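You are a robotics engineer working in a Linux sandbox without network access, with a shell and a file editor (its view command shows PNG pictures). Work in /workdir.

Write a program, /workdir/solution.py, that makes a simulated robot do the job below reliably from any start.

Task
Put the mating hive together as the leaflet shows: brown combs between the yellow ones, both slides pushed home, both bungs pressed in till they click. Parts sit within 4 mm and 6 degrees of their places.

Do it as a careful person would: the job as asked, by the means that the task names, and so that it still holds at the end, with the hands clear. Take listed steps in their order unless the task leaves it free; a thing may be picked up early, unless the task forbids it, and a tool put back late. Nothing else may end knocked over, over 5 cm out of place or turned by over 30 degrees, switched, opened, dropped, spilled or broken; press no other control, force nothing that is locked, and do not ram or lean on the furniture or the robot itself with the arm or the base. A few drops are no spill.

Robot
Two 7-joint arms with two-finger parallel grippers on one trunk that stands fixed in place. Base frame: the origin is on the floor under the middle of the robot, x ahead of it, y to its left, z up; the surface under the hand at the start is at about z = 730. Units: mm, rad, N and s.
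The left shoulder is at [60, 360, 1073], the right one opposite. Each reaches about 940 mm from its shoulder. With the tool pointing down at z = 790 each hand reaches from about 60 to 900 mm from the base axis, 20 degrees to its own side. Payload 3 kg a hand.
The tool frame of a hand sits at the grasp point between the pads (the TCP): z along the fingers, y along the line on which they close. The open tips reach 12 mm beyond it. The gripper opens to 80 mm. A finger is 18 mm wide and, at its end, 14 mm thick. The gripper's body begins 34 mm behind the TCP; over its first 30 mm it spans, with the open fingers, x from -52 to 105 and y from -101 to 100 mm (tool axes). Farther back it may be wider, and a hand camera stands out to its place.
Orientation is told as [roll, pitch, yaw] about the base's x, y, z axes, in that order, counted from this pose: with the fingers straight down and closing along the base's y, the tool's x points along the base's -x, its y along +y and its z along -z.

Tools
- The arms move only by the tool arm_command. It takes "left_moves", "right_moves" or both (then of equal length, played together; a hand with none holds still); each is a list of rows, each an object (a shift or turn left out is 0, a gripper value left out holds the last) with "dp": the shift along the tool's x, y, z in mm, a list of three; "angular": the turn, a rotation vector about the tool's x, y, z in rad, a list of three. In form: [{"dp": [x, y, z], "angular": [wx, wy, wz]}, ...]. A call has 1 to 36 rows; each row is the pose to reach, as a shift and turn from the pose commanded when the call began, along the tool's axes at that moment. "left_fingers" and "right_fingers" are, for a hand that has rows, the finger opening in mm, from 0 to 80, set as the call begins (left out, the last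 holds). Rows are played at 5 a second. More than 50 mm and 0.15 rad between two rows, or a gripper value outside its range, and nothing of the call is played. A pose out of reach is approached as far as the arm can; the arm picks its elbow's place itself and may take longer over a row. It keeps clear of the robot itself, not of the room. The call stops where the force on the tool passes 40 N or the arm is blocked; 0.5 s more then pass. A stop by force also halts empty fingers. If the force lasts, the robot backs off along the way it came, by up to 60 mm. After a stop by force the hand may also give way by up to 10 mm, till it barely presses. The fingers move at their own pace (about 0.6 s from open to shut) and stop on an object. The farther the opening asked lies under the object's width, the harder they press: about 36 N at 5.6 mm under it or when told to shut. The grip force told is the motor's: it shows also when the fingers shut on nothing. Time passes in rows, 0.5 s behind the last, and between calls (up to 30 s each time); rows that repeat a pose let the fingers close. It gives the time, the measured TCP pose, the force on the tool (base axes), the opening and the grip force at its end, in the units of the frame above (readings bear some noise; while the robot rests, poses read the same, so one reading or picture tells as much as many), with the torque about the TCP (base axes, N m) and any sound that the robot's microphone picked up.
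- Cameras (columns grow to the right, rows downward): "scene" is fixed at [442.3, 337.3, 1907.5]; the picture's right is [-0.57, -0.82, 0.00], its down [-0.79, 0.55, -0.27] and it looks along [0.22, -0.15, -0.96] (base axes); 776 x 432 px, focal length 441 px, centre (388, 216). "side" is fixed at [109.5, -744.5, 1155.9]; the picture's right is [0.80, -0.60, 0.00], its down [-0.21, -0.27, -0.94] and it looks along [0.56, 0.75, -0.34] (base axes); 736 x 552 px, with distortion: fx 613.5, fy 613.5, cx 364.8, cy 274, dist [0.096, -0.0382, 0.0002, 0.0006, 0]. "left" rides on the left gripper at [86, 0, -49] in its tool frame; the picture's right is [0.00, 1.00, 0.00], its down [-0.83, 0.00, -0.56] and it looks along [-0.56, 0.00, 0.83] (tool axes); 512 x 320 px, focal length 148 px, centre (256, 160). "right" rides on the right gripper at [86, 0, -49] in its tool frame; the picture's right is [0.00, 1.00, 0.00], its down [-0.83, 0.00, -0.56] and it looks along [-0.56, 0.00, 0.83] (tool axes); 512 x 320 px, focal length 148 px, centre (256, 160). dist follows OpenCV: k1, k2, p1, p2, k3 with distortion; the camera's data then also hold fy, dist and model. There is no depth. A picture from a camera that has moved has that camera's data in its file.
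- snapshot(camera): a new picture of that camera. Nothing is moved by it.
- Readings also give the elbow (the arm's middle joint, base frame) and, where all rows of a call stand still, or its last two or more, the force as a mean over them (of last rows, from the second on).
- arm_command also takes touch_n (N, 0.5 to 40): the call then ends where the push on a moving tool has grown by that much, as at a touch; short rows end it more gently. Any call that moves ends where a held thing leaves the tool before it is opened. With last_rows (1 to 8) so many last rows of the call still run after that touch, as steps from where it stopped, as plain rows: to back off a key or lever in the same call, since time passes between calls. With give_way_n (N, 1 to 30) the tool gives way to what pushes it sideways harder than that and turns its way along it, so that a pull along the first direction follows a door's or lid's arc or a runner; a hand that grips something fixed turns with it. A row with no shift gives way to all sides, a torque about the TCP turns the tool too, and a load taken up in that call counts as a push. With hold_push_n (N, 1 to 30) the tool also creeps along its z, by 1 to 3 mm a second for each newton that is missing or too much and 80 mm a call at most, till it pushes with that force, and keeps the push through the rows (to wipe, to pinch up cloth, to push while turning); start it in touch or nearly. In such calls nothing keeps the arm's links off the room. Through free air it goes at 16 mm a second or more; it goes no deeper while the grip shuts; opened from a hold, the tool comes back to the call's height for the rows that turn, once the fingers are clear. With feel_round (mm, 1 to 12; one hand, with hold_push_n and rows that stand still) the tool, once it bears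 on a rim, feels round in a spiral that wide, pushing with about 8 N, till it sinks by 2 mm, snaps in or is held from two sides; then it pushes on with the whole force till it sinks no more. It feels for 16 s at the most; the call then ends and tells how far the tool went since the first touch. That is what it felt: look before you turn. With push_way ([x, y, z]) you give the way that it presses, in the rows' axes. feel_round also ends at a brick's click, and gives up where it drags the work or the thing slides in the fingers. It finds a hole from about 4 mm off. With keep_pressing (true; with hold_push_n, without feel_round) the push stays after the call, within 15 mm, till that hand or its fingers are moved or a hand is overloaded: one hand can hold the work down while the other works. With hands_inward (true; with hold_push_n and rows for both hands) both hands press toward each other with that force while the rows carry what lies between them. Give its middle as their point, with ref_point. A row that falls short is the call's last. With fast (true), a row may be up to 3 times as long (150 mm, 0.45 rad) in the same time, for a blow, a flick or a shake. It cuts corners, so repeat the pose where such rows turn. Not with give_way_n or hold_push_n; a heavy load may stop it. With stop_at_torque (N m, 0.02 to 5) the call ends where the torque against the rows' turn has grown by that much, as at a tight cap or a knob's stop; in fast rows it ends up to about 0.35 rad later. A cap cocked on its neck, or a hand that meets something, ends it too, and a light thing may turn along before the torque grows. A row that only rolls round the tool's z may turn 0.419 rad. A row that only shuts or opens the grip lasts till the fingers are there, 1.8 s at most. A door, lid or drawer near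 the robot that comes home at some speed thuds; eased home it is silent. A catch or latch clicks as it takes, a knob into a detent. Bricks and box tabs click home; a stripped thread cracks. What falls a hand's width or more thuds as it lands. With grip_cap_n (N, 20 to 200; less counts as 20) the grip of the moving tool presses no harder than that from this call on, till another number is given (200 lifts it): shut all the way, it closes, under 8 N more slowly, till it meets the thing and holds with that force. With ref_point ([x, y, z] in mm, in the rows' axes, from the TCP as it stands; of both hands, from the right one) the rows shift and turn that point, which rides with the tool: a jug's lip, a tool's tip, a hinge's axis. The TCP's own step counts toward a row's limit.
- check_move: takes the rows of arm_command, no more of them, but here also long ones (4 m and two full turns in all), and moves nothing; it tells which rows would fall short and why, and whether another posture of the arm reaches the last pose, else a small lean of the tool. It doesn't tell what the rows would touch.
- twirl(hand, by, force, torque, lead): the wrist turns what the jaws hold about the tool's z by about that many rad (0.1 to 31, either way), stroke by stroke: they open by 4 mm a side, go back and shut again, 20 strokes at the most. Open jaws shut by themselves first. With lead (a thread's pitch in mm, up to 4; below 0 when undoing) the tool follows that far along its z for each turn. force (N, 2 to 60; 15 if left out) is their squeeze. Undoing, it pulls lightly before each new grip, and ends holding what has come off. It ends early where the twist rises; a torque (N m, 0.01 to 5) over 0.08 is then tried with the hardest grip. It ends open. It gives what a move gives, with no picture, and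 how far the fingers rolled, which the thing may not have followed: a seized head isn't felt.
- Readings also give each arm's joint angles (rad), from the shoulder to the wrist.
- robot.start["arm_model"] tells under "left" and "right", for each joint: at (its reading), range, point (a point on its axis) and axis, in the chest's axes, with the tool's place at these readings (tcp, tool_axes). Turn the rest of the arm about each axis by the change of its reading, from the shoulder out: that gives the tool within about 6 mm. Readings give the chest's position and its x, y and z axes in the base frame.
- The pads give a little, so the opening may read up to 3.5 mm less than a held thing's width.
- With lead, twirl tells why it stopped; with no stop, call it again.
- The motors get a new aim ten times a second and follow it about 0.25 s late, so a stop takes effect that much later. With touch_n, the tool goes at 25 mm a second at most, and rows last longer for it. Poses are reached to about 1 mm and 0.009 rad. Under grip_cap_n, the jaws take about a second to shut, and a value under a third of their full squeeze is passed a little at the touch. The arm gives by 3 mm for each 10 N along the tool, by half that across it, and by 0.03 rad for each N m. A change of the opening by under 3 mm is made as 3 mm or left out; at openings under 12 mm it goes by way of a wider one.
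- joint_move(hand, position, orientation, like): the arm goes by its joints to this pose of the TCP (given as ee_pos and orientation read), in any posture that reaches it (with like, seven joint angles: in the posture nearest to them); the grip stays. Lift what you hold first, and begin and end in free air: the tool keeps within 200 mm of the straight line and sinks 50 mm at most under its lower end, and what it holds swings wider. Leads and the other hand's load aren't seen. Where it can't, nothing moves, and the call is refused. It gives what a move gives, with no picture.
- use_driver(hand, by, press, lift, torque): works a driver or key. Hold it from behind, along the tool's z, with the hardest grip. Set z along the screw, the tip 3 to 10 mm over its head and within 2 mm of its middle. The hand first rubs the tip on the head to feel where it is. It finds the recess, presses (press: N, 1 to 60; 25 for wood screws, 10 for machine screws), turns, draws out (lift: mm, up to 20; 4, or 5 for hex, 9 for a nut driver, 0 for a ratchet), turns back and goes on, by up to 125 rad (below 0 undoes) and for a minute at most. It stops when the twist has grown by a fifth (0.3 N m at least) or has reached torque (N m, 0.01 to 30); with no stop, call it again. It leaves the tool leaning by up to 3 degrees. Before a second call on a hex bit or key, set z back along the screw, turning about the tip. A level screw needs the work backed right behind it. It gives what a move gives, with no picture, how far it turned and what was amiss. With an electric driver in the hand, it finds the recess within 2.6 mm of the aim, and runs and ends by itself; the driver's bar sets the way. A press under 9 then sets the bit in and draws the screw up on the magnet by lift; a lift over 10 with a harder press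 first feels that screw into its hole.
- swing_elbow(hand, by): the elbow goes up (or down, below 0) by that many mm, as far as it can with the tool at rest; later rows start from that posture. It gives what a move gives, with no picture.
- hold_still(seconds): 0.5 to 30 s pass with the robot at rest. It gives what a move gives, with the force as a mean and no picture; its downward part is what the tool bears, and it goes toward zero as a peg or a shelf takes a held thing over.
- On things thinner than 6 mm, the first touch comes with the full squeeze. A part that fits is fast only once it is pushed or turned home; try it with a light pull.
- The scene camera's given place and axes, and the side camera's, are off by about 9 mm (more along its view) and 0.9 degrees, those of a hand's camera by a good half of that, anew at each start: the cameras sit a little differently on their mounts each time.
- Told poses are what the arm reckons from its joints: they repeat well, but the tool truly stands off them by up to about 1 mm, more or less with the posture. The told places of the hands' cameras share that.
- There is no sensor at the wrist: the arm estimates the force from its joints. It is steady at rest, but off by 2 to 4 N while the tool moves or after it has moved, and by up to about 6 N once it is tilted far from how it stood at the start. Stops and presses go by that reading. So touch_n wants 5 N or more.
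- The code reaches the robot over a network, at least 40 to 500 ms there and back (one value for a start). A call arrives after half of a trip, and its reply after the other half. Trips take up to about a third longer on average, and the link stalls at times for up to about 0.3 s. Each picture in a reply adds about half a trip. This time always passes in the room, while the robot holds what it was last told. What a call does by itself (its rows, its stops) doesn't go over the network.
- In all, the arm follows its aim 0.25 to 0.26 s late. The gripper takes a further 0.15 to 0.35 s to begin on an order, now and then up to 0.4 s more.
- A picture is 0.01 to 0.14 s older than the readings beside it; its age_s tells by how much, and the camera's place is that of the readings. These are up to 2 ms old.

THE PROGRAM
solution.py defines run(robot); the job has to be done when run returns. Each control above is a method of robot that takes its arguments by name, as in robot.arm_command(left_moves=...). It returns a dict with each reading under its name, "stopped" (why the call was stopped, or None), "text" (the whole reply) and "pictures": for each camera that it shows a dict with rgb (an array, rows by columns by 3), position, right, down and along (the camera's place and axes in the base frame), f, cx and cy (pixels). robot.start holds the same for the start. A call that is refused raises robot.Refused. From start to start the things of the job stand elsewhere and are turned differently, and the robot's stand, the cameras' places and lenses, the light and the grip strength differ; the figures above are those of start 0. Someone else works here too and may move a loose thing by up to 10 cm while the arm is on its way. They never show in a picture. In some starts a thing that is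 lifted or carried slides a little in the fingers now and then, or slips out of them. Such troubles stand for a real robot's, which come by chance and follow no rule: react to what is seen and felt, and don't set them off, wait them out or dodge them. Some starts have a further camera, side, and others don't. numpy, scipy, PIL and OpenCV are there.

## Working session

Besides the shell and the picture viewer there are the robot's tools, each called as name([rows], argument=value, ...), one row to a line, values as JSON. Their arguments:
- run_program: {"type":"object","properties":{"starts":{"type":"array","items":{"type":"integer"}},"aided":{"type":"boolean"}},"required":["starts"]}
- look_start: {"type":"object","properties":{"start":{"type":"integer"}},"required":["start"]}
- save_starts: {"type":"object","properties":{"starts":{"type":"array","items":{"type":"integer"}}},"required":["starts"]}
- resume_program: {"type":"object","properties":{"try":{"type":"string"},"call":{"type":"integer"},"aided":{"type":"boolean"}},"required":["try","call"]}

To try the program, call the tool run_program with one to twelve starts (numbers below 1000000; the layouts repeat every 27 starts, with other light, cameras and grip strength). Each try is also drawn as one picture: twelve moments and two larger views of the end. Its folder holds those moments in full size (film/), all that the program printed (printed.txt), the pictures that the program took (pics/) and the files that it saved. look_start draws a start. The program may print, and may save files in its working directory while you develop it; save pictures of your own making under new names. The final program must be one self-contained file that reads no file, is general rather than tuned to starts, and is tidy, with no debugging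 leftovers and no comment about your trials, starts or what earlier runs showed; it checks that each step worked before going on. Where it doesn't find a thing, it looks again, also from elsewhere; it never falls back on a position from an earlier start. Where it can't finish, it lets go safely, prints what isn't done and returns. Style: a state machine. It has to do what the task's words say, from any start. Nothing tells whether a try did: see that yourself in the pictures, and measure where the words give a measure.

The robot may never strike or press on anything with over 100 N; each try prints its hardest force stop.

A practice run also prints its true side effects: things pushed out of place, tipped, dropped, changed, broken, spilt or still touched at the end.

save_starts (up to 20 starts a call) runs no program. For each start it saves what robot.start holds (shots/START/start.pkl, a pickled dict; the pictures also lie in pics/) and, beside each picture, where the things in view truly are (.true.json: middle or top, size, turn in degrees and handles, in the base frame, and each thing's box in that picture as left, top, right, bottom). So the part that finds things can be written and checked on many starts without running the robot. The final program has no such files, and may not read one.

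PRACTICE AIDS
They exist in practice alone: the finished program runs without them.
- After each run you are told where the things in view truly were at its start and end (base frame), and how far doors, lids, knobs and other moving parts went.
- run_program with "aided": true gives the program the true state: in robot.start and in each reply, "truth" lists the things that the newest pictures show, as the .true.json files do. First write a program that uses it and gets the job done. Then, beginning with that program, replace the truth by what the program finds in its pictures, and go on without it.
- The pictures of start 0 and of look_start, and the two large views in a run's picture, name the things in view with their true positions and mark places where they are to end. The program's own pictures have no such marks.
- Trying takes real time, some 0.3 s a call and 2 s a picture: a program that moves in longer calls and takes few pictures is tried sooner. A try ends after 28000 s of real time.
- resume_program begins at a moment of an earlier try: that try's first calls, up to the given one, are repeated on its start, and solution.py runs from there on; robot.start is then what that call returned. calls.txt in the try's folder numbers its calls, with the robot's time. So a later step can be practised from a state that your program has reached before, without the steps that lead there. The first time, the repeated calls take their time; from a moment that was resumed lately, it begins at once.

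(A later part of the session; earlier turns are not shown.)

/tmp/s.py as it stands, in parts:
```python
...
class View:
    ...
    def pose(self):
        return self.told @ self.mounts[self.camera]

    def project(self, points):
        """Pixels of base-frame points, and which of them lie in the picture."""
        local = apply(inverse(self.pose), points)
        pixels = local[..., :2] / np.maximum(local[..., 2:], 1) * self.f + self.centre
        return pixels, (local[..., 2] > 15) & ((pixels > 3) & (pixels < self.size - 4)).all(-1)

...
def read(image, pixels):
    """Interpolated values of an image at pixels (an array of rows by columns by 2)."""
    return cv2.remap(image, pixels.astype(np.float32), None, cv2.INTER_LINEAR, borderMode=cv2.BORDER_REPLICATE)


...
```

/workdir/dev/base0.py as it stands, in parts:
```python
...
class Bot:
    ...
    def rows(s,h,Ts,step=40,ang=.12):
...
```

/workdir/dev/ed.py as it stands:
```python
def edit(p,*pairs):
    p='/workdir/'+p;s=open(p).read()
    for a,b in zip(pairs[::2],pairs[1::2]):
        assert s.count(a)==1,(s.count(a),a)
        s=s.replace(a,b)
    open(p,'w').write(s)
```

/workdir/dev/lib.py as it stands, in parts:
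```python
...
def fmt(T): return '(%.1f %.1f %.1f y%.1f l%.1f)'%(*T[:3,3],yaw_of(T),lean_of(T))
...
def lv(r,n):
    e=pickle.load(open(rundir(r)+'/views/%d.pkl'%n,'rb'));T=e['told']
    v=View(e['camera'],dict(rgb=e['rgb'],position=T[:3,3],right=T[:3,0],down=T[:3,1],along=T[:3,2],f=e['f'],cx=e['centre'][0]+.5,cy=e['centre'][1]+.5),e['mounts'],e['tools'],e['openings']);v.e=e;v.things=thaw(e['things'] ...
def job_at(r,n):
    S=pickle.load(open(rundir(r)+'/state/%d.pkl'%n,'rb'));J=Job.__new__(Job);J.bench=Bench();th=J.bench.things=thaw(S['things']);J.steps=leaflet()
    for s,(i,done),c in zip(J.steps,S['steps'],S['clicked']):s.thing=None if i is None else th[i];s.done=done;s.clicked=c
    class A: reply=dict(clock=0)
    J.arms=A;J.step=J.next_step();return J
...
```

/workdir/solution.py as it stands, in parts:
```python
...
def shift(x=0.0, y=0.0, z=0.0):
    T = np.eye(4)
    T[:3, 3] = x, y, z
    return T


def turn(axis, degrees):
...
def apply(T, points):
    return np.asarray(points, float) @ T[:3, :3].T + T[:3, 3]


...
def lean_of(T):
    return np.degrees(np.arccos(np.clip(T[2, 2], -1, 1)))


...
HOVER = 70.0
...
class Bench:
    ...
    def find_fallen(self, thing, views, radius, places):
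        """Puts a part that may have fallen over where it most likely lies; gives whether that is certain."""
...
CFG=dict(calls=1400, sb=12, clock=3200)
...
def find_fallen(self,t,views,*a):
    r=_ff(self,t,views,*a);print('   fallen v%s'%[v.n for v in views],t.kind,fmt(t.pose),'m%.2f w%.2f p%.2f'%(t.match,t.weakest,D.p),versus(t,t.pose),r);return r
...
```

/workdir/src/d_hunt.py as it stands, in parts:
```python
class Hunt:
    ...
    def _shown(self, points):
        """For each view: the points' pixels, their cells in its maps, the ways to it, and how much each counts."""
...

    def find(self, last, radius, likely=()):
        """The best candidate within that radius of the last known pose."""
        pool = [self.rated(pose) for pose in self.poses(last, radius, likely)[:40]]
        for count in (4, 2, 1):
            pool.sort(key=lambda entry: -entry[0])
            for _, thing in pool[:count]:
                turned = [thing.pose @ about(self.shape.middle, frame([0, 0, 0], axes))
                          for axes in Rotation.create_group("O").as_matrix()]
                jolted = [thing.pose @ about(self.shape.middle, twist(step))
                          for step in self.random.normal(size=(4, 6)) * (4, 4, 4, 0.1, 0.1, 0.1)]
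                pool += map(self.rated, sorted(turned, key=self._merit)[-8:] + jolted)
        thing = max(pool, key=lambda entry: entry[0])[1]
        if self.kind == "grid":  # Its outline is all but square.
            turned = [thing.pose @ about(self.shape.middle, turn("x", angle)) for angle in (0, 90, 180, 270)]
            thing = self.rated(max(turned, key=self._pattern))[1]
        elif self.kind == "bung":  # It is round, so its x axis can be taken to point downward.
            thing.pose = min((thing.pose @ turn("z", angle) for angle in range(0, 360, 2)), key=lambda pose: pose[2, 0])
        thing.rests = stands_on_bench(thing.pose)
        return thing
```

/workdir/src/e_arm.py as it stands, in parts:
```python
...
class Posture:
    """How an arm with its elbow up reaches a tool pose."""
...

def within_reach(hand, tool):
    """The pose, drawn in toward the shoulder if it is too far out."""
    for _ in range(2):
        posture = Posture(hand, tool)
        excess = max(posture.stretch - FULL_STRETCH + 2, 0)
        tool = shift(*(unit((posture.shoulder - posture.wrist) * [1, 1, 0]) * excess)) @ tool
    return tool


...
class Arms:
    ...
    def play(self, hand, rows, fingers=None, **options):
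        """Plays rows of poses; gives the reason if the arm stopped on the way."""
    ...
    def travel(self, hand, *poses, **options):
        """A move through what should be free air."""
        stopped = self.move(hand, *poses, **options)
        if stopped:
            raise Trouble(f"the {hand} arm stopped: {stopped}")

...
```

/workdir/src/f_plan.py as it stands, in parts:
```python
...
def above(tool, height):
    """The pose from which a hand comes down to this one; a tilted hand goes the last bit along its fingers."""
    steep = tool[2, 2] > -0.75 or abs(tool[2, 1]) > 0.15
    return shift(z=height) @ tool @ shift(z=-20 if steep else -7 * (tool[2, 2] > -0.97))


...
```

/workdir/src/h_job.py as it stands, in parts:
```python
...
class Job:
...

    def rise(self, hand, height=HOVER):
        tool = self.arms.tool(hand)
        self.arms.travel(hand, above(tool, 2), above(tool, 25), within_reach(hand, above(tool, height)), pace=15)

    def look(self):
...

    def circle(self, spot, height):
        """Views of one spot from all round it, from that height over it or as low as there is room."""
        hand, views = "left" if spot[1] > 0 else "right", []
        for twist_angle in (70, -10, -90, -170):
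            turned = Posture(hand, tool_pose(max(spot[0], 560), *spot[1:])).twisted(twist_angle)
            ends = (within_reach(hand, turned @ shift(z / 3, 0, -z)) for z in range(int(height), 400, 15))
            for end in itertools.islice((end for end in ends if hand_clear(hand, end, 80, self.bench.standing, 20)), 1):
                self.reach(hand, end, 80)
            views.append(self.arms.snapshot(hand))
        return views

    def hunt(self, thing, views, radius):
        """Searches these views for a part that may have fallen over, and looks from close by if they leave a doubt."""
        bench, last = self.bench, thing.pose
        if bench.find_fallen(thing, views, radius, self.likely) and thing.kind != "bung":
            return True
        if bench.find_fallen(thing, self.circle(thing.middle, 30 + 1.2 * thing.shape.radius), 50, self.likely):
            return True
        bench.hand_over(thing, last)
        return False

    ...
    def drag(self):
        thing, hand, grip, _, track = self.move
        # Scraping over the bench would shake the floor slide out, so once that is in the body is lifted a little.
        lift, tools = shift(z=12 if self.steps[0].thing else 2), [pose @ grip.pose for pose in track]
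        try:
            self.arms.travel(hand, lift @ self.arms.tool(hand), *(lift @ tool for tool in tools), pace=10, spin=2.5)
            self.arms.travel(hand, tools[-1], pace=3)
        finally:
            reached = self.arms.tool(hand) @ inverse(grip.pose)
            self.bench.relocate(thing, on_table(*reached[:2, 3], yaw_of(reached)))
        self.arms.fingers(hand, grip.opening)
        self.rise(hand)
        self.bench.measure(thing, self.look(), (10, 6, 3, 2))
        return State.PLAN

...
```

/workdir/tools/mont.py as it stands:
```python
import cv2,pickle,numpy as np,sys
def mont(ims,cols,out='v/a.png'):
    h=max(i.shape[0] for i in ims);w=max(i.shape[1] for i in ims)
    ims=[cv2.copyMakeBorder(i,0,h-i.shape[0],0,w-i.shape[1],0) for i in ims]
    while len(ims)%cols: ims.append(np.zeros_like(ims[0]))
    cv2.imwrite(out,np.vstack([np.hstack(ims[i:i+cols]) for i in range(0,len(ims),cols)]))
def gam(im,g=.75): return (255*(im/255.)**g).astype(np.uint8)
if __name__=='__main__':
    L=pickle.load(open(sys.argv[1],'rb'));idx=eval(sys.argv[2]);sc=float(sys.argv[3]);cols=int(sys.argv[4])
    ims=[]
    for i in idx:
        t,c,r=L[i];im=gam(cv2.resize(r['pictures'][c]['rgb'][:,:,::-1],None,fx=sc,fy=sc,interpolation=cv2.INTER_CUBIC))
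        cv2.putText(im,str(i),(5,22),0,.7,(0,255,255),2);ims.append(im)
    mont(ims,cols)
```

View /tmp/a.png

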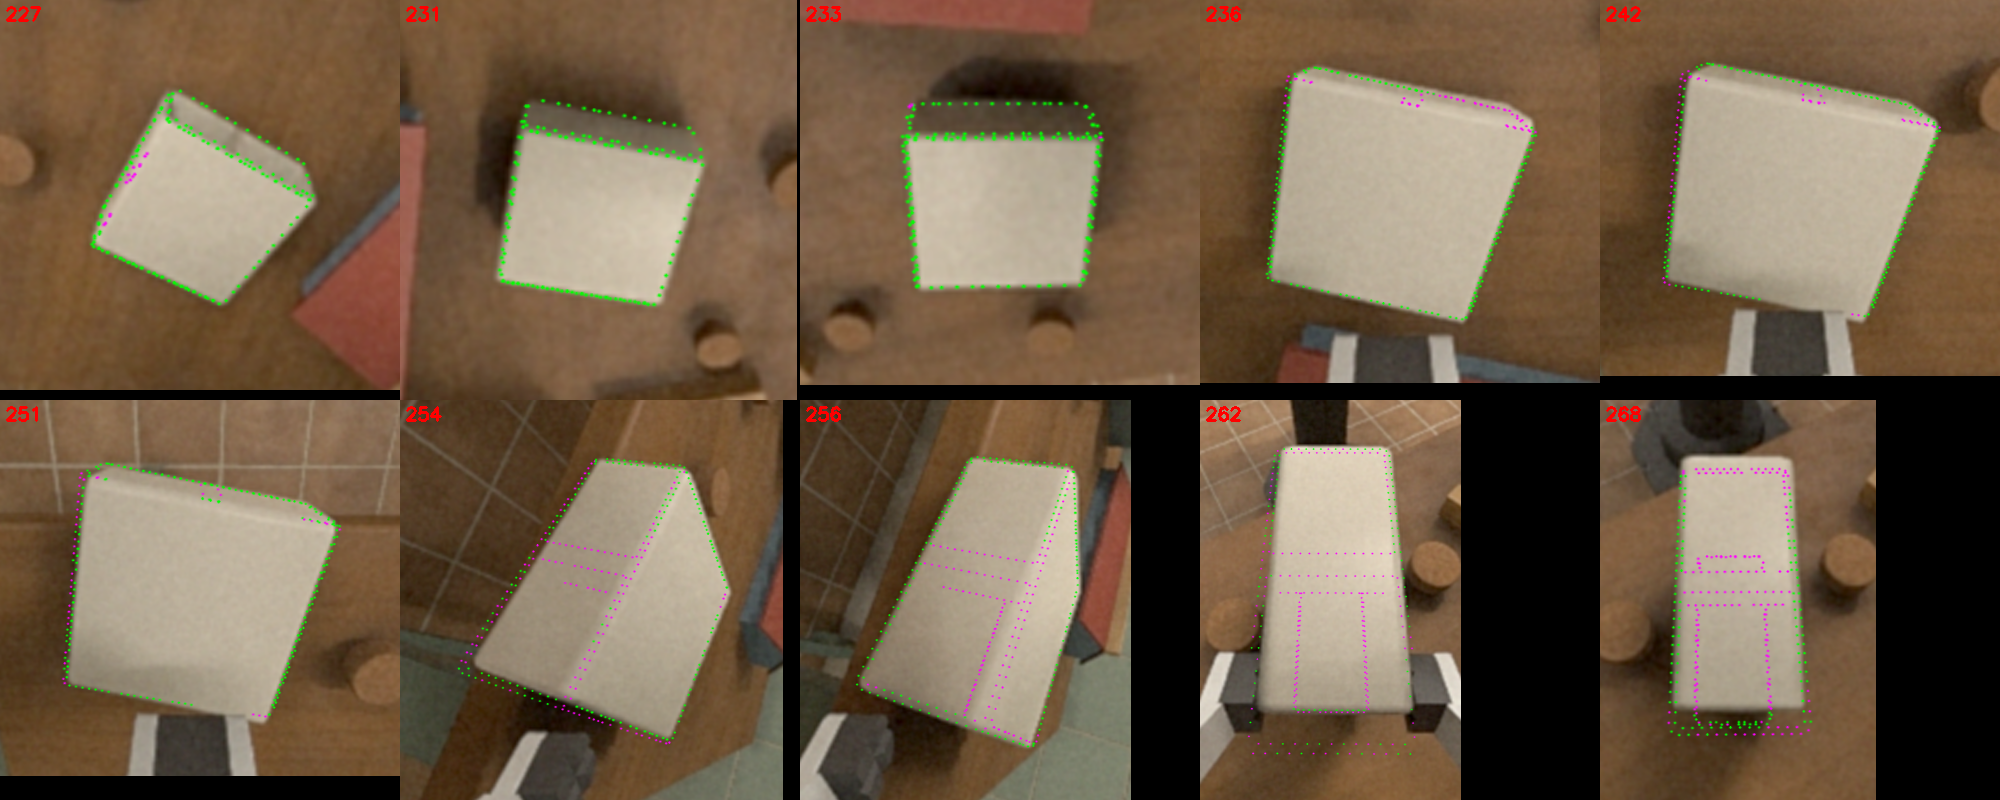

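```bash
cd /workdir; grep -H "fallen v.* feeder" runs/*/log.txt | cut -c1-170; grep -H "fallen v.* grid" runs/*/log.txt | wc -l;  grep -H "fallen v.* \(comb\|foundation\)" runs/*/log.txt | wc -l; cat > /tmp/r2.py <<'E'
exec(open('/workdir/dev/lib.py').read())
v=lv('045_start250',268);T=v.tools['right'];print(fmt(T),T[:3,2])
for p in (T,above(T,2),above(T,25),above(T,70),within_reach('right',above(T,70))):
    P=Posture('right',p);print(p[:3,3].round(),'%.0f bend %.0f roll %.0f twist %.0f'%(P.stretch,P.bend,P.roll,P.twist))
E
python /tmp/r2.py; grep -A12 -m1 "^270\b" runs/045_start250/calls.txt | cut -c1-300 | head -5
```

```text
runs/031_start20/log.txt:   fallen v[77, 79, 81, 83] feeder (644.7 -458.5 730.0 y144.4 l0.0) m0.77 w0.73 p1.22 err[-0.3 -0.5  0.2] yaw144/144 tilt0 True
runs/032_start74/log.txt:   fallen v[243, 247, 249, 251] feeder (649.8 -450.8 730.0 y136.7 l0.0) m0.70 w0.67 p1.33 err[-0.2  0.2  0.2] yaw136/137 tilt0 True
runs/032_start83/log.txt:   fallen v[197, 199, 201, 203] feeder (614.0 -321.1 730.0 y106.2 l0.0) m0.74 w0.70 p1.47 err[-0.9 -0.1  0.2] yaw106/-74 tilt0 True
runs/037_start127/log.txt:   fallen v[132, 134, 136, 138] feeder (713.4 -326.0 730.0 y-116.2 l0.0) m0.78 w0.75 p1.56 err[0.4 1.  0.2] yaw-116/-116 tilt0 True
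runs/037_start129/log.txt:   fallen v[188, 190, 192, 194] feeder (698.3 -511.8 730.0 y-105.6 l0.0) m0.77 w0.73 p1.57 err[0.3 0.2 0.2] yaw-105/74 tilt0 True
runs/043_start212/log.txt:   fallen v[150, 152, 154, 156] feeder (638.7 -291.6 730.0 y87.0 l0.0) m0.78 w0.75 p1.54 err[-0.3 -0.6  0.2] yaw86/-93 tilt0 True
runs/045_start250/log.txt:   fallen v[227, 229, 231, 233] feeder (761.1 -373.1 751.0 y-83.5 l89.2) m0.78 w0.75 p1.53 err[ 1.   0.8 -1.2] yaw-83/78 tilt89 True
28
15
(661.7 -349.5 875.6 y149.9 l119.6) [-0.74726865  0.44438918 -0.49407268]
[ 662. -350.  876.] 710 bend 123 roll 24 twist 25
[ 677. -358.  887.] 725 bend 132 roll 26 twist 29
[ 677. -358.  910.] 725 bend 134 roll 27 twist 30
[ 677. -358.  955.] 726 bend 137 roll 28 twist 32
[ 661. -356.  955.] 711 bend 130 roll 25 twist 28
270 661.8 s arm_command
271 662.0 s snapshot
272 663.0 s arm_command
273 663.2 s snapshot
274 664.2 s arm_command
```

```bash
cd /workdir; cat dev/p5.py; cat > /tmp/r1.py <<'E'
exec(open('/workdir/dev/lib.py').read())
r='045_start250';ims=[]
f=[t for t in job_at(r,233).bench.things if t.kind=='feeder'][0]
for n in (227,229,231,233):
    v=lv(r,n);p=v.project(f.middle)[0].astype(int);im=np.clip(v.rgb,0,255).astype('u1')[max(p[1]-50,0):p[1]+50,p[0]-50:p[0]+50,::-1]
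    ims.append(cv2.resize(im,(500,500),interpolation=cv2.INTER_CUBIC));print(v.pose[:3,3]-f.middle)
cv2.imwrite('/tmp/a.png',np.hstack(ims))
E
python /tmp/r1.py
```

```text
# ---- experiment: deliberate drops with full recovery
import random
_carry=Job.carry
DROPPED=Counter()
def carry(self):
    thing,hand,grip,place,_=self.move;arms=self.arms
    if not place.host or place.host.kind not in('body','crown') or DROPPED[self.step.name]>=CFG.get('times',1) or not any(self.step.name.startswith(n) for n in CFG['drop']): return _carry(self)
    DROPPED[self.step.name]+=1
    self.withdraw()
    if CFG.get('spot') and DROPPED[self.step.name]>CFG.get('after',0):
        self.go(hand,tool_pose(CFG['spot'][0]+random.uniform(-15,15),CFG['spot'][1]+random.uniform(-30,30),TABLE+135,random.uniform(0,180),0)@turn('x',random.choice([-14,14])),grip.width,pace=25,spin=5)
        arms.fingers(hand,min(grip.width+40,80));print('DROP at spot');raise Trouble('dropped on purpose')
    path=route(hand,arms.tool(hand),self.holding(place.way[0]),grip.width,self.bench.standing,thing)
    rows=paced(arms.aims[hand],path,25,5);k=min(random.randint(*CFG.get('rows',(5,13))),len(rows)-2)
    arms.play(hand,rows[:k-1]);arms.play(hand,rows[k-1:k+1],fingers=min(grip.width+25,80))
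    print('DROP',thing.kind,k,len(rows),apply(arms.tool(hand)@thing.pose,thing.shape.middle).round())
    raise Trouble('dropped on purpose')
Job.carry=carry
_plan=Job.plan;_finish=Job.finish
def finish(self):
    if self.next_step() and not self.bench.held and self.step.kind not in('floor','crown','roof'):
        print('GIVEN UP',self.step.name);self.step.done=True;self.reviews=[];self.step.seated=lambda *a:True
        lost=[t for t in self.bench.all(self.step.kind) if not t.host and not t.rests]
        if lost:self.bench.things.remove(lost[0])
        return State.CHOOSE
    return _finish(self)
Job.finish=finish
_choose=Job.choose
def choose(self):
    if CFG.get('skip'):self.reviews=[]
    for s in self.steps:
        if s.kind in CFG.get('skip',()): s.done=True;s.seated=lambda *a:True
    return _choose(self)
Job.choose=choose
TIME_LIMIT=5000;PATIENCE=5
[-52.76596238 162.03965066 296.19474453]
[-168.12091261  -34.16631687  296.69734899]
[   4.79946783 -181.99759801  297.09255226]
[181.04789174 -37.21859751 295.99429271]
```

View /tmp/a.png

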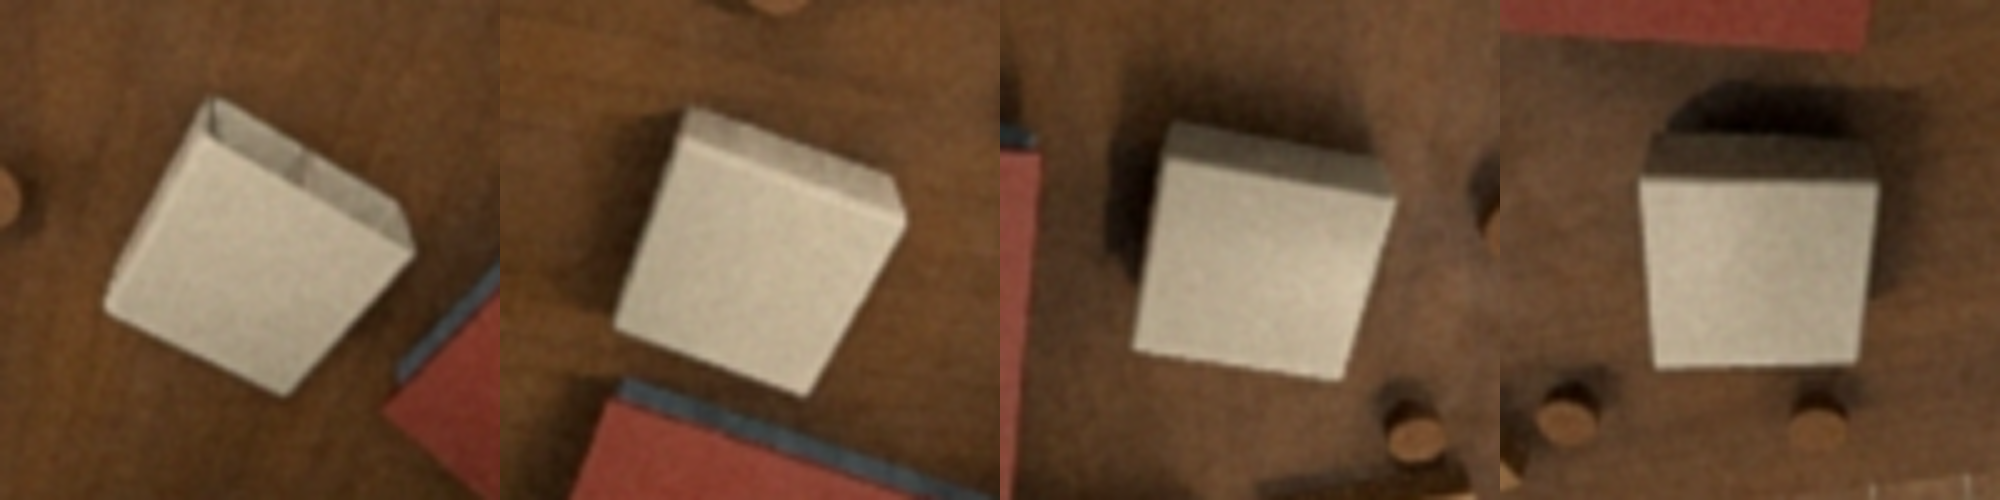

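```bash
cd /workdir; cat > /tmp/e.py <<'E'
exec(open('dev/ed.py').read())
edit('src/e_arm.py','''def within_reach(hand, tool):''','''def within_reach(hand, tool, spare=2.0):''','''FULL_STRETCH + 2, 0)''','''FULL_STRETCH + spare, 0)''')
edit('src/h_job.py','''    def rise(self, hand, height=HOVER):
        tool = self.arms.tool(hand)
        self.arms.travel(hand, above(tool, 2), above(tool, 25), within_reach(hand, above(tool, height)), pace=15)
''','''    def rise(self, hand, height=HOVER, spare=0):
        tool = self.arms.tool(hand)
        self.arms.travel(hand, *(within_reach(hand, above(tool, z), 2 + spare * z / height) for z in (2, 25, height)), pace=15)
''',
'''                self.rise(hand)
        for hand in filter''','''                self.rise(hand, spare=5 * self.step.setbacks)
        for hand in filter''',
'''    def circle(self, spot, height):''','''    def circle(self, spot, height, slant=1 / 3):''','shift(z / 3, 0, -z)','shift(slant * z, 0, -z)',
'''        if bench.find_fallen(thing, views, radius, self.likely) and thing.kind != "bung":
            return True
        if bench.find_fallen(thing, self.circle(thing.middle, 30 + 1.2 * thing.shape.radius), 50, self.likely):
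            return True
''','''        certain = bench.find_fallen(thing, views, radius, self.likely)
        toppled_feeder = thing.kind == "feeder" and lean_of(thing.pose) > 20  # Its opening shows only from the side.
        if certain and thing.kind != "bung" and not toppled_feeder:
            return True
        views = self.circle(thing.middle, 30 + 1.2 * thing.shape.radius, 0.7 if toppled_feeder else 1 / 3)
        if bench.find_fallen(thing, views, 50, self.likely):
            return True
''')
edit('src/d_hunt.py','''    def find(self, last''','''    def _openness(self, pose):
        """How much more uneven than a plain wall the open top of a feeder at that pose looks."""
        points, total = np.stack(np.meshgrid(np.arange(-12, 13, 4), np.arange(-44, 45, 2), [98.4]), -1)[:, :, 0], 0.0
        for view, (pixels, _, ways, weight) in zip(self.views, self._shown(apply(pose, points))):
            profile, weight = read(view.logs, pixels)[..., 0].mean(1), (weight * (ways @ pose[:3, 2] - 0.12)).min()
            unevenness = np.std(profile - gaussian_filter(profile, 4))
            total += max(weight, 0) * np.log(unevenness / 0.015 + 1e-3)
        return total

    def find(self, last''',
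'''        if self.kind == "grid":  # Its outline is all but square.
''','''        if self.kind in ("grid", "feeder"):  # Their outlines are all but square.
''','key=self._pattern))','key=self._pattern if self.kind == "grid" else self._openness))')
edit('dev/p5.py',"    arms.play(hand,rows[:k-1]);","    tip=CFG.get('tip',0)*random.choice([-1,1]);rows=[r@turn('y',tip*min(i+1,k)/k) for i,r in enumerate(rows)]\n    arms.play(hand,rows[:k-1]);")
E
python /tmp/e.py; ./mk2 "dict(calls=900, sb=12, clock=2000, drop=['feeder'], times=2, rows=(8,12), tip=32, stop='brown comb 2')"; cat dev/p5.py >> solution.py
```

```text
(no output)
```

run_program(starts=[251,252,253,254,256,258,262,267], aided=true)

```text
start 251: the program ran to its end; ended at 630 s after 253 calls; force stops 5, the hardest at 62 N; side effects: none; picture: runs/046_start251/film.png
truly, at the start (base frame, mm): hive body middle [847.0, -12.0, 792.0], turned -98.0 degrees; floor slide middle [623.0, -95.0, 740.0], turned -88.0 degrees; entrance slide middle [650.0, -249.0, 772.0], turned -92.0 degrees; queen grid middle [648.0, -313.0, 788.0], turned -92.0 degrees; syrup feeder middle [629.0, -399.0, 779.0], turned -91.0 degrees; foundation frame middle [609.0, 195.0, 794.0], turned -98.0 degrees; comb frame middle [626.0, 313.0, 794.0], turned -98.0 degrees; comb frame middle [614.0, 234.0, 794.0], turned -98.0 degrees; comb frame middle [603.0, 155.0, 794.0], turned -98.0 degrees; foundation frame middle [620.0, 274.0, 794.0], turned -98.0 degrees; crown board middle [835.0, 414.0, 743.0], turned 64.0 degrees; hive roof middle [863.0, -381.0, 775.0], turned -75.0 degrees; cork bung middle [620.0, -491.0, 741.0], turned -14.0 degrees; cork bung middle [694.0, -504.0, 741.0], turned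 -11.0 degrees; frame rack middle [614.0, 234.0, 783.0], turned -98.0 degrees; slotted block middle [649.0, -286.0, 743.0], turned -92.0 degrees
truly, at the end (base frame, mm): hive body middle [743.0, -12.0, 792.0], turned -95.0 degrees; floor slide middle [719.0, -28.0, 748.0], turned -95.0 degrees; entrance slide middle [755.0, 120.0, 785.0], turned -95.0 degrees; queen grid middle [736.0, -90.0, 800.0], turned -95.0 degrees; syrup feeder middle [537.0, -421.0, 753.0], turned -69.0 degrees; foundation frame middle [609.0, 195.0, 794.0], turned -98.0 degrees; comb frame middle [626.0, 313.0, 794.0], turned -98.0 degrees; comb frame middle [614.0, 234.0, 794.0], turned -98.0 degrees; comb frame middle [603.0, 155.0, 794.0], turned -98.0 degrees; foundation frame middle [620.0, 274.0, 794.0], turned -98.0 degrees; crown board middle [835.0, 414.0, 743.0], turned 64.0 degrees; hive roof middle [863.0, -381.0, 775.0], turned -75.0 degrees; cork bung middle [620.0, -491.0, 741.0], turned -14.0 degrees; cork bung middle [694.0, -504.0, 741.0], turned -11.0 degrees; slotted block middle [650.0, -284.0, 743.0], turned -92.0 degrees

start 252: the program ran to its end; ended at 643 s after 254 calls; force stops 0; side effects: none; picture: runs/046_start252/film.png
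truly, at the start (base frame, mm): hive body middle [797.0, -114.0, 792.0], turned -91.0 degrees; floor slide middle [620.0, -109.0, 740.0], turned -87.0 degrees; entrance slide middle [643.0, -290.0, 772.0], turned -96.0 degrees; queen grid middle [637.0, -354.0, 788.0], turned -96.0 degrees; syrup feeder middle [597.0, -441.0, 779.0], turned -104.0 degrees; foundation frame middle [631.0, 213.0, 794.0], turned -79.0 degrees; comb frame middle [608.0, 331.0, 794.0], turned -79.0 degrees; comb frame middle [624.0, 252.0, 794.0], turned -79.0 degrees; comb frame middle [639.0, 174.0, 794.0], turned -79.0 degrees; foundation frame middle [616.0, 291.0, 794.0], turned -79.0 degrees; crown board middle [800.0, 263.0, 743.0], turned -89.0 degrees; hive roof middle [905.0, -436.0, 775.0], turned -90.0 degrees; cork bung middle [599.0, -559.0, 741.0], turned -66.0 degrees; cork bung middle [758.0, -546.0, 741.0], turned -24.0 degrees; frame rack middle [624.0, 252.0, 783.0], turned -79.0 degrees; slotted block middle [640.0, -327.0, 743.0], turned -96.0 degrees
truly, at the end (base frame, mm):

start 253: the program ran to its end; ended at 823 s after 325 calls; force stops 0; side effects: none; picture: runs/046_start253/film.png
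truly, at the start (base frame, mm): hive body middle [902.0, 12.0, 792.0], turned 168.0 degrees; floor slide middle [625.0, 98.0, 740.0], turned -85.0 degrees; entrance slide middle [637.0, -65.0, 772.0], turned -103.0 degrees; queen grid middle [623.0, -128.0, 788.0], turned -103.0 degrees; syrup feeder middle [580.0, -228.0, 779.0], turned -89.0 degrees; foundation frame middle [631.0, 314.0, 794.0], turned -94.0 degrees; comb frame middle [639.0, 434.0, 794.0], turned -94.0 degrees; comb frame middle [634.0, 354.0, 794.0], turned -94.0 degrees; comb frame middle [628.0, 275.0, 794.0], turned -94.0 degrees; foundation frame middle [636.0, 394.0, 794.0], turned -94.0 degrees; crown board middle [834.0, 383.0, 743.0], turned 92.0 degrees; hive roof middle [901.0, -316.0, 775.0], turned -24.0 degrees; cork bung middle [592.0, -314.0, 741.0], turned 9.0 degrees; cork bung middle [655.0, -310.0, 741.0], turned 36.0 degrees; frame rack middle [634.0, 354.0, 783.0], turned -94.0 degrees; slotted block middle [629.0, -102.0, 743.0], turned -103.0 degrees
truly, at the end (base frame, mm): hive body middle [790.0, 17.0, 792.0], turned -85.0 degrees; floor slide middle [770.0, -2.0, 748.0], turned -85.0 degrees; entrance slide middle [779.0, 149.0, 785.0], turned -85.0 degrees; queen grid middle [797.0, -61.0, 800.0], turned -85.0 degrees; syrup feeder middle [801.0, -98.0, 797.0], turned 95.0 degrees; foundation frame middle [631.0, 314.0, 794.0], turned -94.0 degrees; comb frame middle [639.0, 434.0, 794.0], turned -94.0 degrees; comb frame middle [634.0, 354.0, 794.0], turned -94.0 degrees; comb frame middle [628.0, 275.0, 794.0], turned -94.0 degrees; foundation frame middle [636.0, 394.0, 794.0], turned -94.0 degrees; crown board middle [834.0, 383.0, 743.0], turned 92.0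 degrees; hive roof middle [901.0, -316.0, 775.0], turned -24.0 degrees; cork bung middle [593.0, -314.0, 741.0], turned 9.0 degrees; cork bung middle [642.0, -399.0, 741.0], turned 38.0 degrees; slotted block middle [629.0, -106.0, 743.0], turned -99.0 degrees; frame rack middle [634.0, 354.0, 783.0], turned -94.0 degrees

start 254: the program ran to its end; ended at 1329 s after 431 calls; force stops 0; side effects: hive feeder is still touched; hive feeder was dropped, not set down; picture: runs/046_start254/film.png
truly, at the start (base frame, mm): hive body middle [849.0, 59.0, 792.0], turned -79.0 degrees; floor slide middle [649.0, 51.0, 740.0], turned -92.0 degrees; entrance slide middle [652.0, -80.0, 745.0], turned 88.0 degrees; queen grid middle [661.0, -215.0, 788.0], turned -91.0 degrees; syrup feeder middle [653.0, -299.0, 779.0], turned -82.0 degrees; foundation frame middle [612.0, 288.0, 794.0], turned -101.0 degrees; comb frame middle [634.0, 406.0, 794.0], turned -101.0 degrees; comb frame middle [619.0, 327.0, 794.0], turned -101.0 degrees; comb frame middle [605.0, 248.0, 794.0], turned -101.0 degrees; foundation frame middle [627.0, 366.0, 794.0], turned -101.0 degrees; crown board middle [815.0, 386.0, 743.0], turned -98.0 degrees; hive roof middle [930.0, -300.0, 775.0], turned -169.0 degrees; cork bung middle [628.0, -428.0, 741.0], turned 15.0 degrees; cork bung middle [715.0, -369.0, 741.0], turned -21.0 degrees; slotted block middle [662.0, -188.0, 743.0], turned -91.0 degrees; frame rack middle [619.0, 327.0, 783.0], turned -101.0 degrees
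truly, at the end (base frame, mm): hive body middle [731.0, 38.0, 792.0], turned -90.0 degrees; floor slide middle [709.0, 21.0, 748.0], turned -90.0 degrees; entrance slide middle [730.0, 170.0, 785.0], turned -90.0 degrees; queen grid middle [731.0, -41.0, 800.0], turned -90.0 degrees; syrup feeder middle [215.0, 21.0, 113.0], turned 95.0 degrees; foundation frame middle [612.0, 288.0, 794.0], turned -101.0 degrees; comb frame middle [634.0, 406.0, 794.0], turned -101.0 degrees; comb frame middle [619.0, 327.0, 794.0], turned -101.0 degrees; comb frame middle [605.0, 248.0, 794.0], turned -101.0 degrees; foundation frame middle [627.0, 366.0, 794.0], turned -101.0 degrees; crown board middle [815.0, 386.0, 743.0], turned -98.0 degrees; hive roof middle [930.0, -301.0, 775.0], turned -168.0 degrees; cork bung middle [628.0, -428.0, 741.0], turned 15.0 degrees; cork bung middle [715.0, -369.0, 741.0], turned -21.0 degrees; leaflet middle [1022.0, 475.0, 863.0], turned -92.0 degrees; frame rack middle [619.0, 327.0, 783.0], turned -101.0 degrees

start 256: the program ran to its end; ended at 1414 s after 408 calls; force stops 0; side effects: none; picture: runs/046_start256/film.png
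truly, at the start (base frame, mm): hive body middle [831.0, 77.0, 792.0], turned -94.0 degrees; floor slide middle [623.0, 78.0, 740.0], turned -95.0 degrees; entrance slide middle [650.0, -102.0, 772.0], turned -83.0 degrees; queen grid middle [658.0, -166.0, 788.0], turned -83.0 degrees; syrup feeder middle [624.0, -265.0, 779.0], turned -67.0 degrees; foundation frame middle [635.0, 351.0, 794.0], turned -98.0 degrees; comb frame middle [652.0, 470.0, 794.0], turned -98.0 degrees; comb frame middle [641.0, 390.0, 794.0], turned -98.0 degrees; comb frame middle [629.0, 311.0, 794.0], turned -98.0 degrees; foundation frame middle [646.0, 430.0, 794.0], turned -98.0 degrees; crown board middle [839.0, 405.0, 743.0], turned -95.0 degrees; hive roof middle [905.0, -295.0, 775.0], turned -81.0 degrees; cork bung middle [619.0, -432.0, 741.0], turned -111.0 degrees; cork bung middle [688.0, -375.0, 741.0], turned -39.0 degrees; slotted block middle [655.0, -139.0, 743.0], turned -83.0 degrees; frame rack middle [641.0, 390.0, 783.0], turned -98.0 degrees
truly, at the end (base frame, mm): hive body middle [730.0, 89.0, 792.0], turned -90.0 degrees; floor slide middle [708.0, 71.0, 748.0], turned -90.0 degrees; entrance slide middle [730.0, 221.0, 785.0], turned -90.0 degrees; queen grid middle [731.0, 11.0, 800.0], turned -90.0 degrees; syrup feeder middle [29.0, -510.0, 23.0], turned -132.0 degrees; foundation frame middle [635.0, 351.0, 794.0], turned -98.0 degrees; comb frame middle [652.0, 470.0, 794.0], turned -98.0 degrees; comb frame middle [641.0, 390.0, 794.0], turned -98.0 degrees; comb frame middle [629.0, 311.0, 794.0], turned -98.0 degrees; foundation frame middle [646.0, 430.0, 794.0], turned -98.0 degrees; crown board middle [839.0, 405.0, 743.0], turned -95.0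 degrees; hive roof middle [905.0, -295.0, 775.0], turned -81.0 degrees; cork bung middle [619.0, -432.0, 741.0], turned -111.0 degrees; cork bung middle [688.0, -375.0, 741.0], turned -39.0 degrees; leaflet middle [1058.0, 365.0, 863.0], turned -92.0 degrees; frame rack middle [641.0, 390.0, 783.0], turned -98.0 degrees

start 258: the program ran to its end; ended at 527 s after 200 calls; force stops 0; side effects: none; picture: runs/046_start258/film.png
truly, at the start (base frame, mm): hive body middle [809.0, -40.0, 792.0], turned -95.0 degrees; floor slide middle [626.0, -19.0, 740.0], turned -87.0 degrees; entrance slide middle [652.0, -211.0, 772.0], turned -120.0 degrees; queen grid middle [619.0, -266.0, 788.0], turned -120.0 degrees; syrup feeder middle [642.0, -533.0, 779.0], turned 90.0 degrees; foundation frame middle [651.0, 196.0, 794.0], turned -90.0 degrees; comb frame middle [652.0, 316.0, 794.0], turned -90.0 degrees; comb frame middle [652.0, 236.0, 794.0], turned -90.0 degrees; comb frame middle [651.0, 156.0, 794.0], turned -90.0 degrees; foundation frame middle [652.0, 276.0, 794.0], turned -90.0 degrees; crown board middle [815.0, 286.0, 743.0], turned -90.0 degrees; hive roof middle [843.0, -392.0, 775.0], turned -88.0 degrees; cork bung middle [553.0, -461.0, 741.0], turned 26.0 degrees; cork bung middle [620.0, -449.0, 741.0], turned -37.0 degrees; frame rack middle [652.0, 236.0, 783.0], turned -90.0 degrees; slotted block middle [633.0, -243.0, 743.0], turned -120.0 degrees
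truly, at the end (base frame, mm): hive body middle [749.0, -44.0, 792.0], turned -85.0 degrees; floor slide middle [729.0, -64.0, 748.0], turned -85.0 degrees; entrance slide middle [738.0, 88.0, 785.0], turned -85.0 degrees; queen grid middle [755.0, -123.0, 800.0], turned -85.0 degrees; syrup feeder middle [662.0, -428.0, 753.0], turned 73.0 degrees; foundation frame middle [651.0, 196.0, 794.0], turned -90.0 degrees; comb frame middle [652.0, 316.0, 794.0], turned -90.0 degrees; comb frame middle [652.0, 236.0, 794.0], turned -90.0 degrees; comb frame middle [651.0, 156.0, 794.0], turned -90.0 degrees; foundation frame middle [652.0, 276.0, 794.0], turned -90.0 degrees; crown board middle [815.0, 286.0, 743.0], turned -90.0 degrees; hive roof middle [843.0, -392.0, 775.0], turned -88.0 degrees; cork bung middle [552.0, -462.0, 741.0], turned 26.0 degrees; cork bung middle [589.0, -407.0, 746.0], turned 56.0 degrees; frame rack middle [652.0, 236.0, 783.0], turned -90.0 degrees; slotted block middle [633.0, -242.0, 743.0], turned -120.0 degrees

start 262: the program ran to its end; ended at 1301 s after 438 calls; force stops 0; side effects: none; picture: runs/046_start262/film.png
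truly, at the start (base frame, mm): hive body middle [818.0, 22.0, 792.0], turned -89.0 degrees; floor slide middle [618.0, 12.0, 740.0], turned -75.0 degrees; entrance slide middle [650.0, -161.0, 772.0], turned -87.0 degrees; queen grid middle [653.0, -225.0, 788.0], turned -87.0 degrees; syrup feeder middle [694.0, -345.0, 779.0], turned -98.0 degrees; foundation frame middle [634.0, 255.0, 794.0], turned -78.0 degrees; comb frame middle [610.0, 373.0, 794.0], turned -78.0 degrees; comb frame middle [626.0, 295.0, 794.0], turned -78.0 degrees; comb frame middle [642.0, 216.0, 794.0], turned -78.0 degrees; foundation frame middle [618.0, 334.0, 794.0], turned -78.0 degrees; crown board middle [834.0, 363.0, 743.0], turned -79.0 degrees; hive roof middle [949.0, -300.0, 775.0], turned -23.0 degrees; cork bung middle [590.0, -317.0, 741.0], turned -6.0 degrees; cork bung middle [725.0, -470.0, 741.0], turned 7.0 degrees; slotted block middle [652.0, -199.0, 743.0], turned -87.0 degrees; frame rack middle [626.0, 295.0, 783.0], turned -78.0 degrees
truly, at the end (base frame, mm): hive body middle [731.0, 28.0, 792.0], turned -90.0 degrees; floor slide middle [709.0, 11.0, 748.0], turned -90.0 degrees; entrance slide middle [732.0, 161.0, 785.0], turned -90.0 degrees; queen grid middle [731.0, -50.0, 800.0], turned -90.0 degrees; syrup feeder middle [-235.0, 1068.0, 23.0], turned 143.0 degrees; foundation frame middle [634.0, 255.0, 794.0], turned -78.0 degrees; comb frame middle [610.0, 373.0, 794.0], turned -78.0 degrees; comb frame middle [626.0, 295.0, 794.0], turned -78.0 degrees; comb frame middle [642.0, 216.0, 794.0], turned -78.0 degrees; foundation frame middle [618.0, 334.0, 794.0], turned -78.0 degrees; crown board middle [834.0, 363.0, 743.0], turned -79.0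 degrees; hive roof middle [950.0, -300.0, 775.0], turned -23.0 degrees; cork bung middle [590.0, -317.0, 741.0], turned -6.0 degrees; cork bung middle [724.0, -495.0, 741.0], turned -16.0 degrees; leaflet middle [1049.0, 304.0, 863.0], turned -91.0 degrees; frame rack middle [626.0, 295.0, 783.0], turned -78.0 degrees

start 267: the program ran to its end; ended at 1244 s after 422 calls; force stops 0; side effects: none; picture: runs/046_start267/film.png
truly, at the start (base frame, mm): hive body middle [850.0, 46.0, 792.0], turned -93.0 degrees; floor slide middle [649.0, -21.0, 740.0], turned -103.0 degrees; entrance slide middle [672.0, -205.0, 772.0], turned -73.0 degrees; queen grid middle [690.0, -266.0, 788.0], turned -73.0 degrees; syrup feeder middle [728.0, -492.0, 779.0], turned 55.0 degrees; foundation frame middle [597.0, 234.0, 794.0], turned -90.0 degrees; comb frame middle [598.0, 354.0, 794.0], turned -90.0 degrees; comb frame middle [597.0, 274.0, 794.0], turned -90.0 degrees; comb frame middle [597.0, 194.0, 794.0], turned -90.0 degrees; foundation frame middle [598.0, 314.0, 794.0], turned -90.0 degrees; crown board middle [827.0, 362.0, 743.0], turned -89.0 degrees; hive roof middle [928.0, -286.0, 775.0], turned -178.0 degrees; cork bung middle [615.0, -420.0, 741.0], turned -20.0 degrees; cork bung middle [712.0, -341.0, 741.0], turned -31.0 degrees; slotted block middle [682.0, -241.0, 743.0], turned -73.0 degrees; frame rack middle [597.0, 274.0, 783.0], turned -90.0 degrees
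truly, at the end (base frame, mm): hive body middle [731.0, -2.0, 792.0], turned -90.0 degrees; floor slide middle [710.0, -19.0, 748.0], turned -90.0 degrees; entrance slide middle [732.0, 131.0, 785.0], turned -90.0 degrees; queen grid middle [731.0, -79.0, 800.0], turned -90.0 degrees; syrup feeder middle [13.0, -495.0, 23.0], turned 158.0 degrees; foundation frame middle [597.0, 234.0, 794.0], turned -90.0 degrees; comb frame middle [598.0, 354.0, 794.0], turned -90.0 degrees; comb frame middle [597.0, 274.0, 794.0], turned -90.0 degrees; comb frame middle [597.0, 194.0, 794.0], turned -90.0 degrees; foundation frame middle [598.0, 314.0, 794.0], turned -90.0 degrees; crown board middle [827.0, 362.0, 743.0], turned -89.0 degrees; hive roof middle [928.0, -286.0, 775.0], turned -178.0 degrees; cork bung middle [615.0, -420.0, 741.0], turned -20.0 degrees; cork bung middle [712.0, -341.0, 741.0], turned -31.0 degrees; frame rack middle [597.0, 274.0, 783.0], turned -90.0 degrees; leaflet middle [1047.0, 464.0, 863.0], turned -99.0 degrees
```

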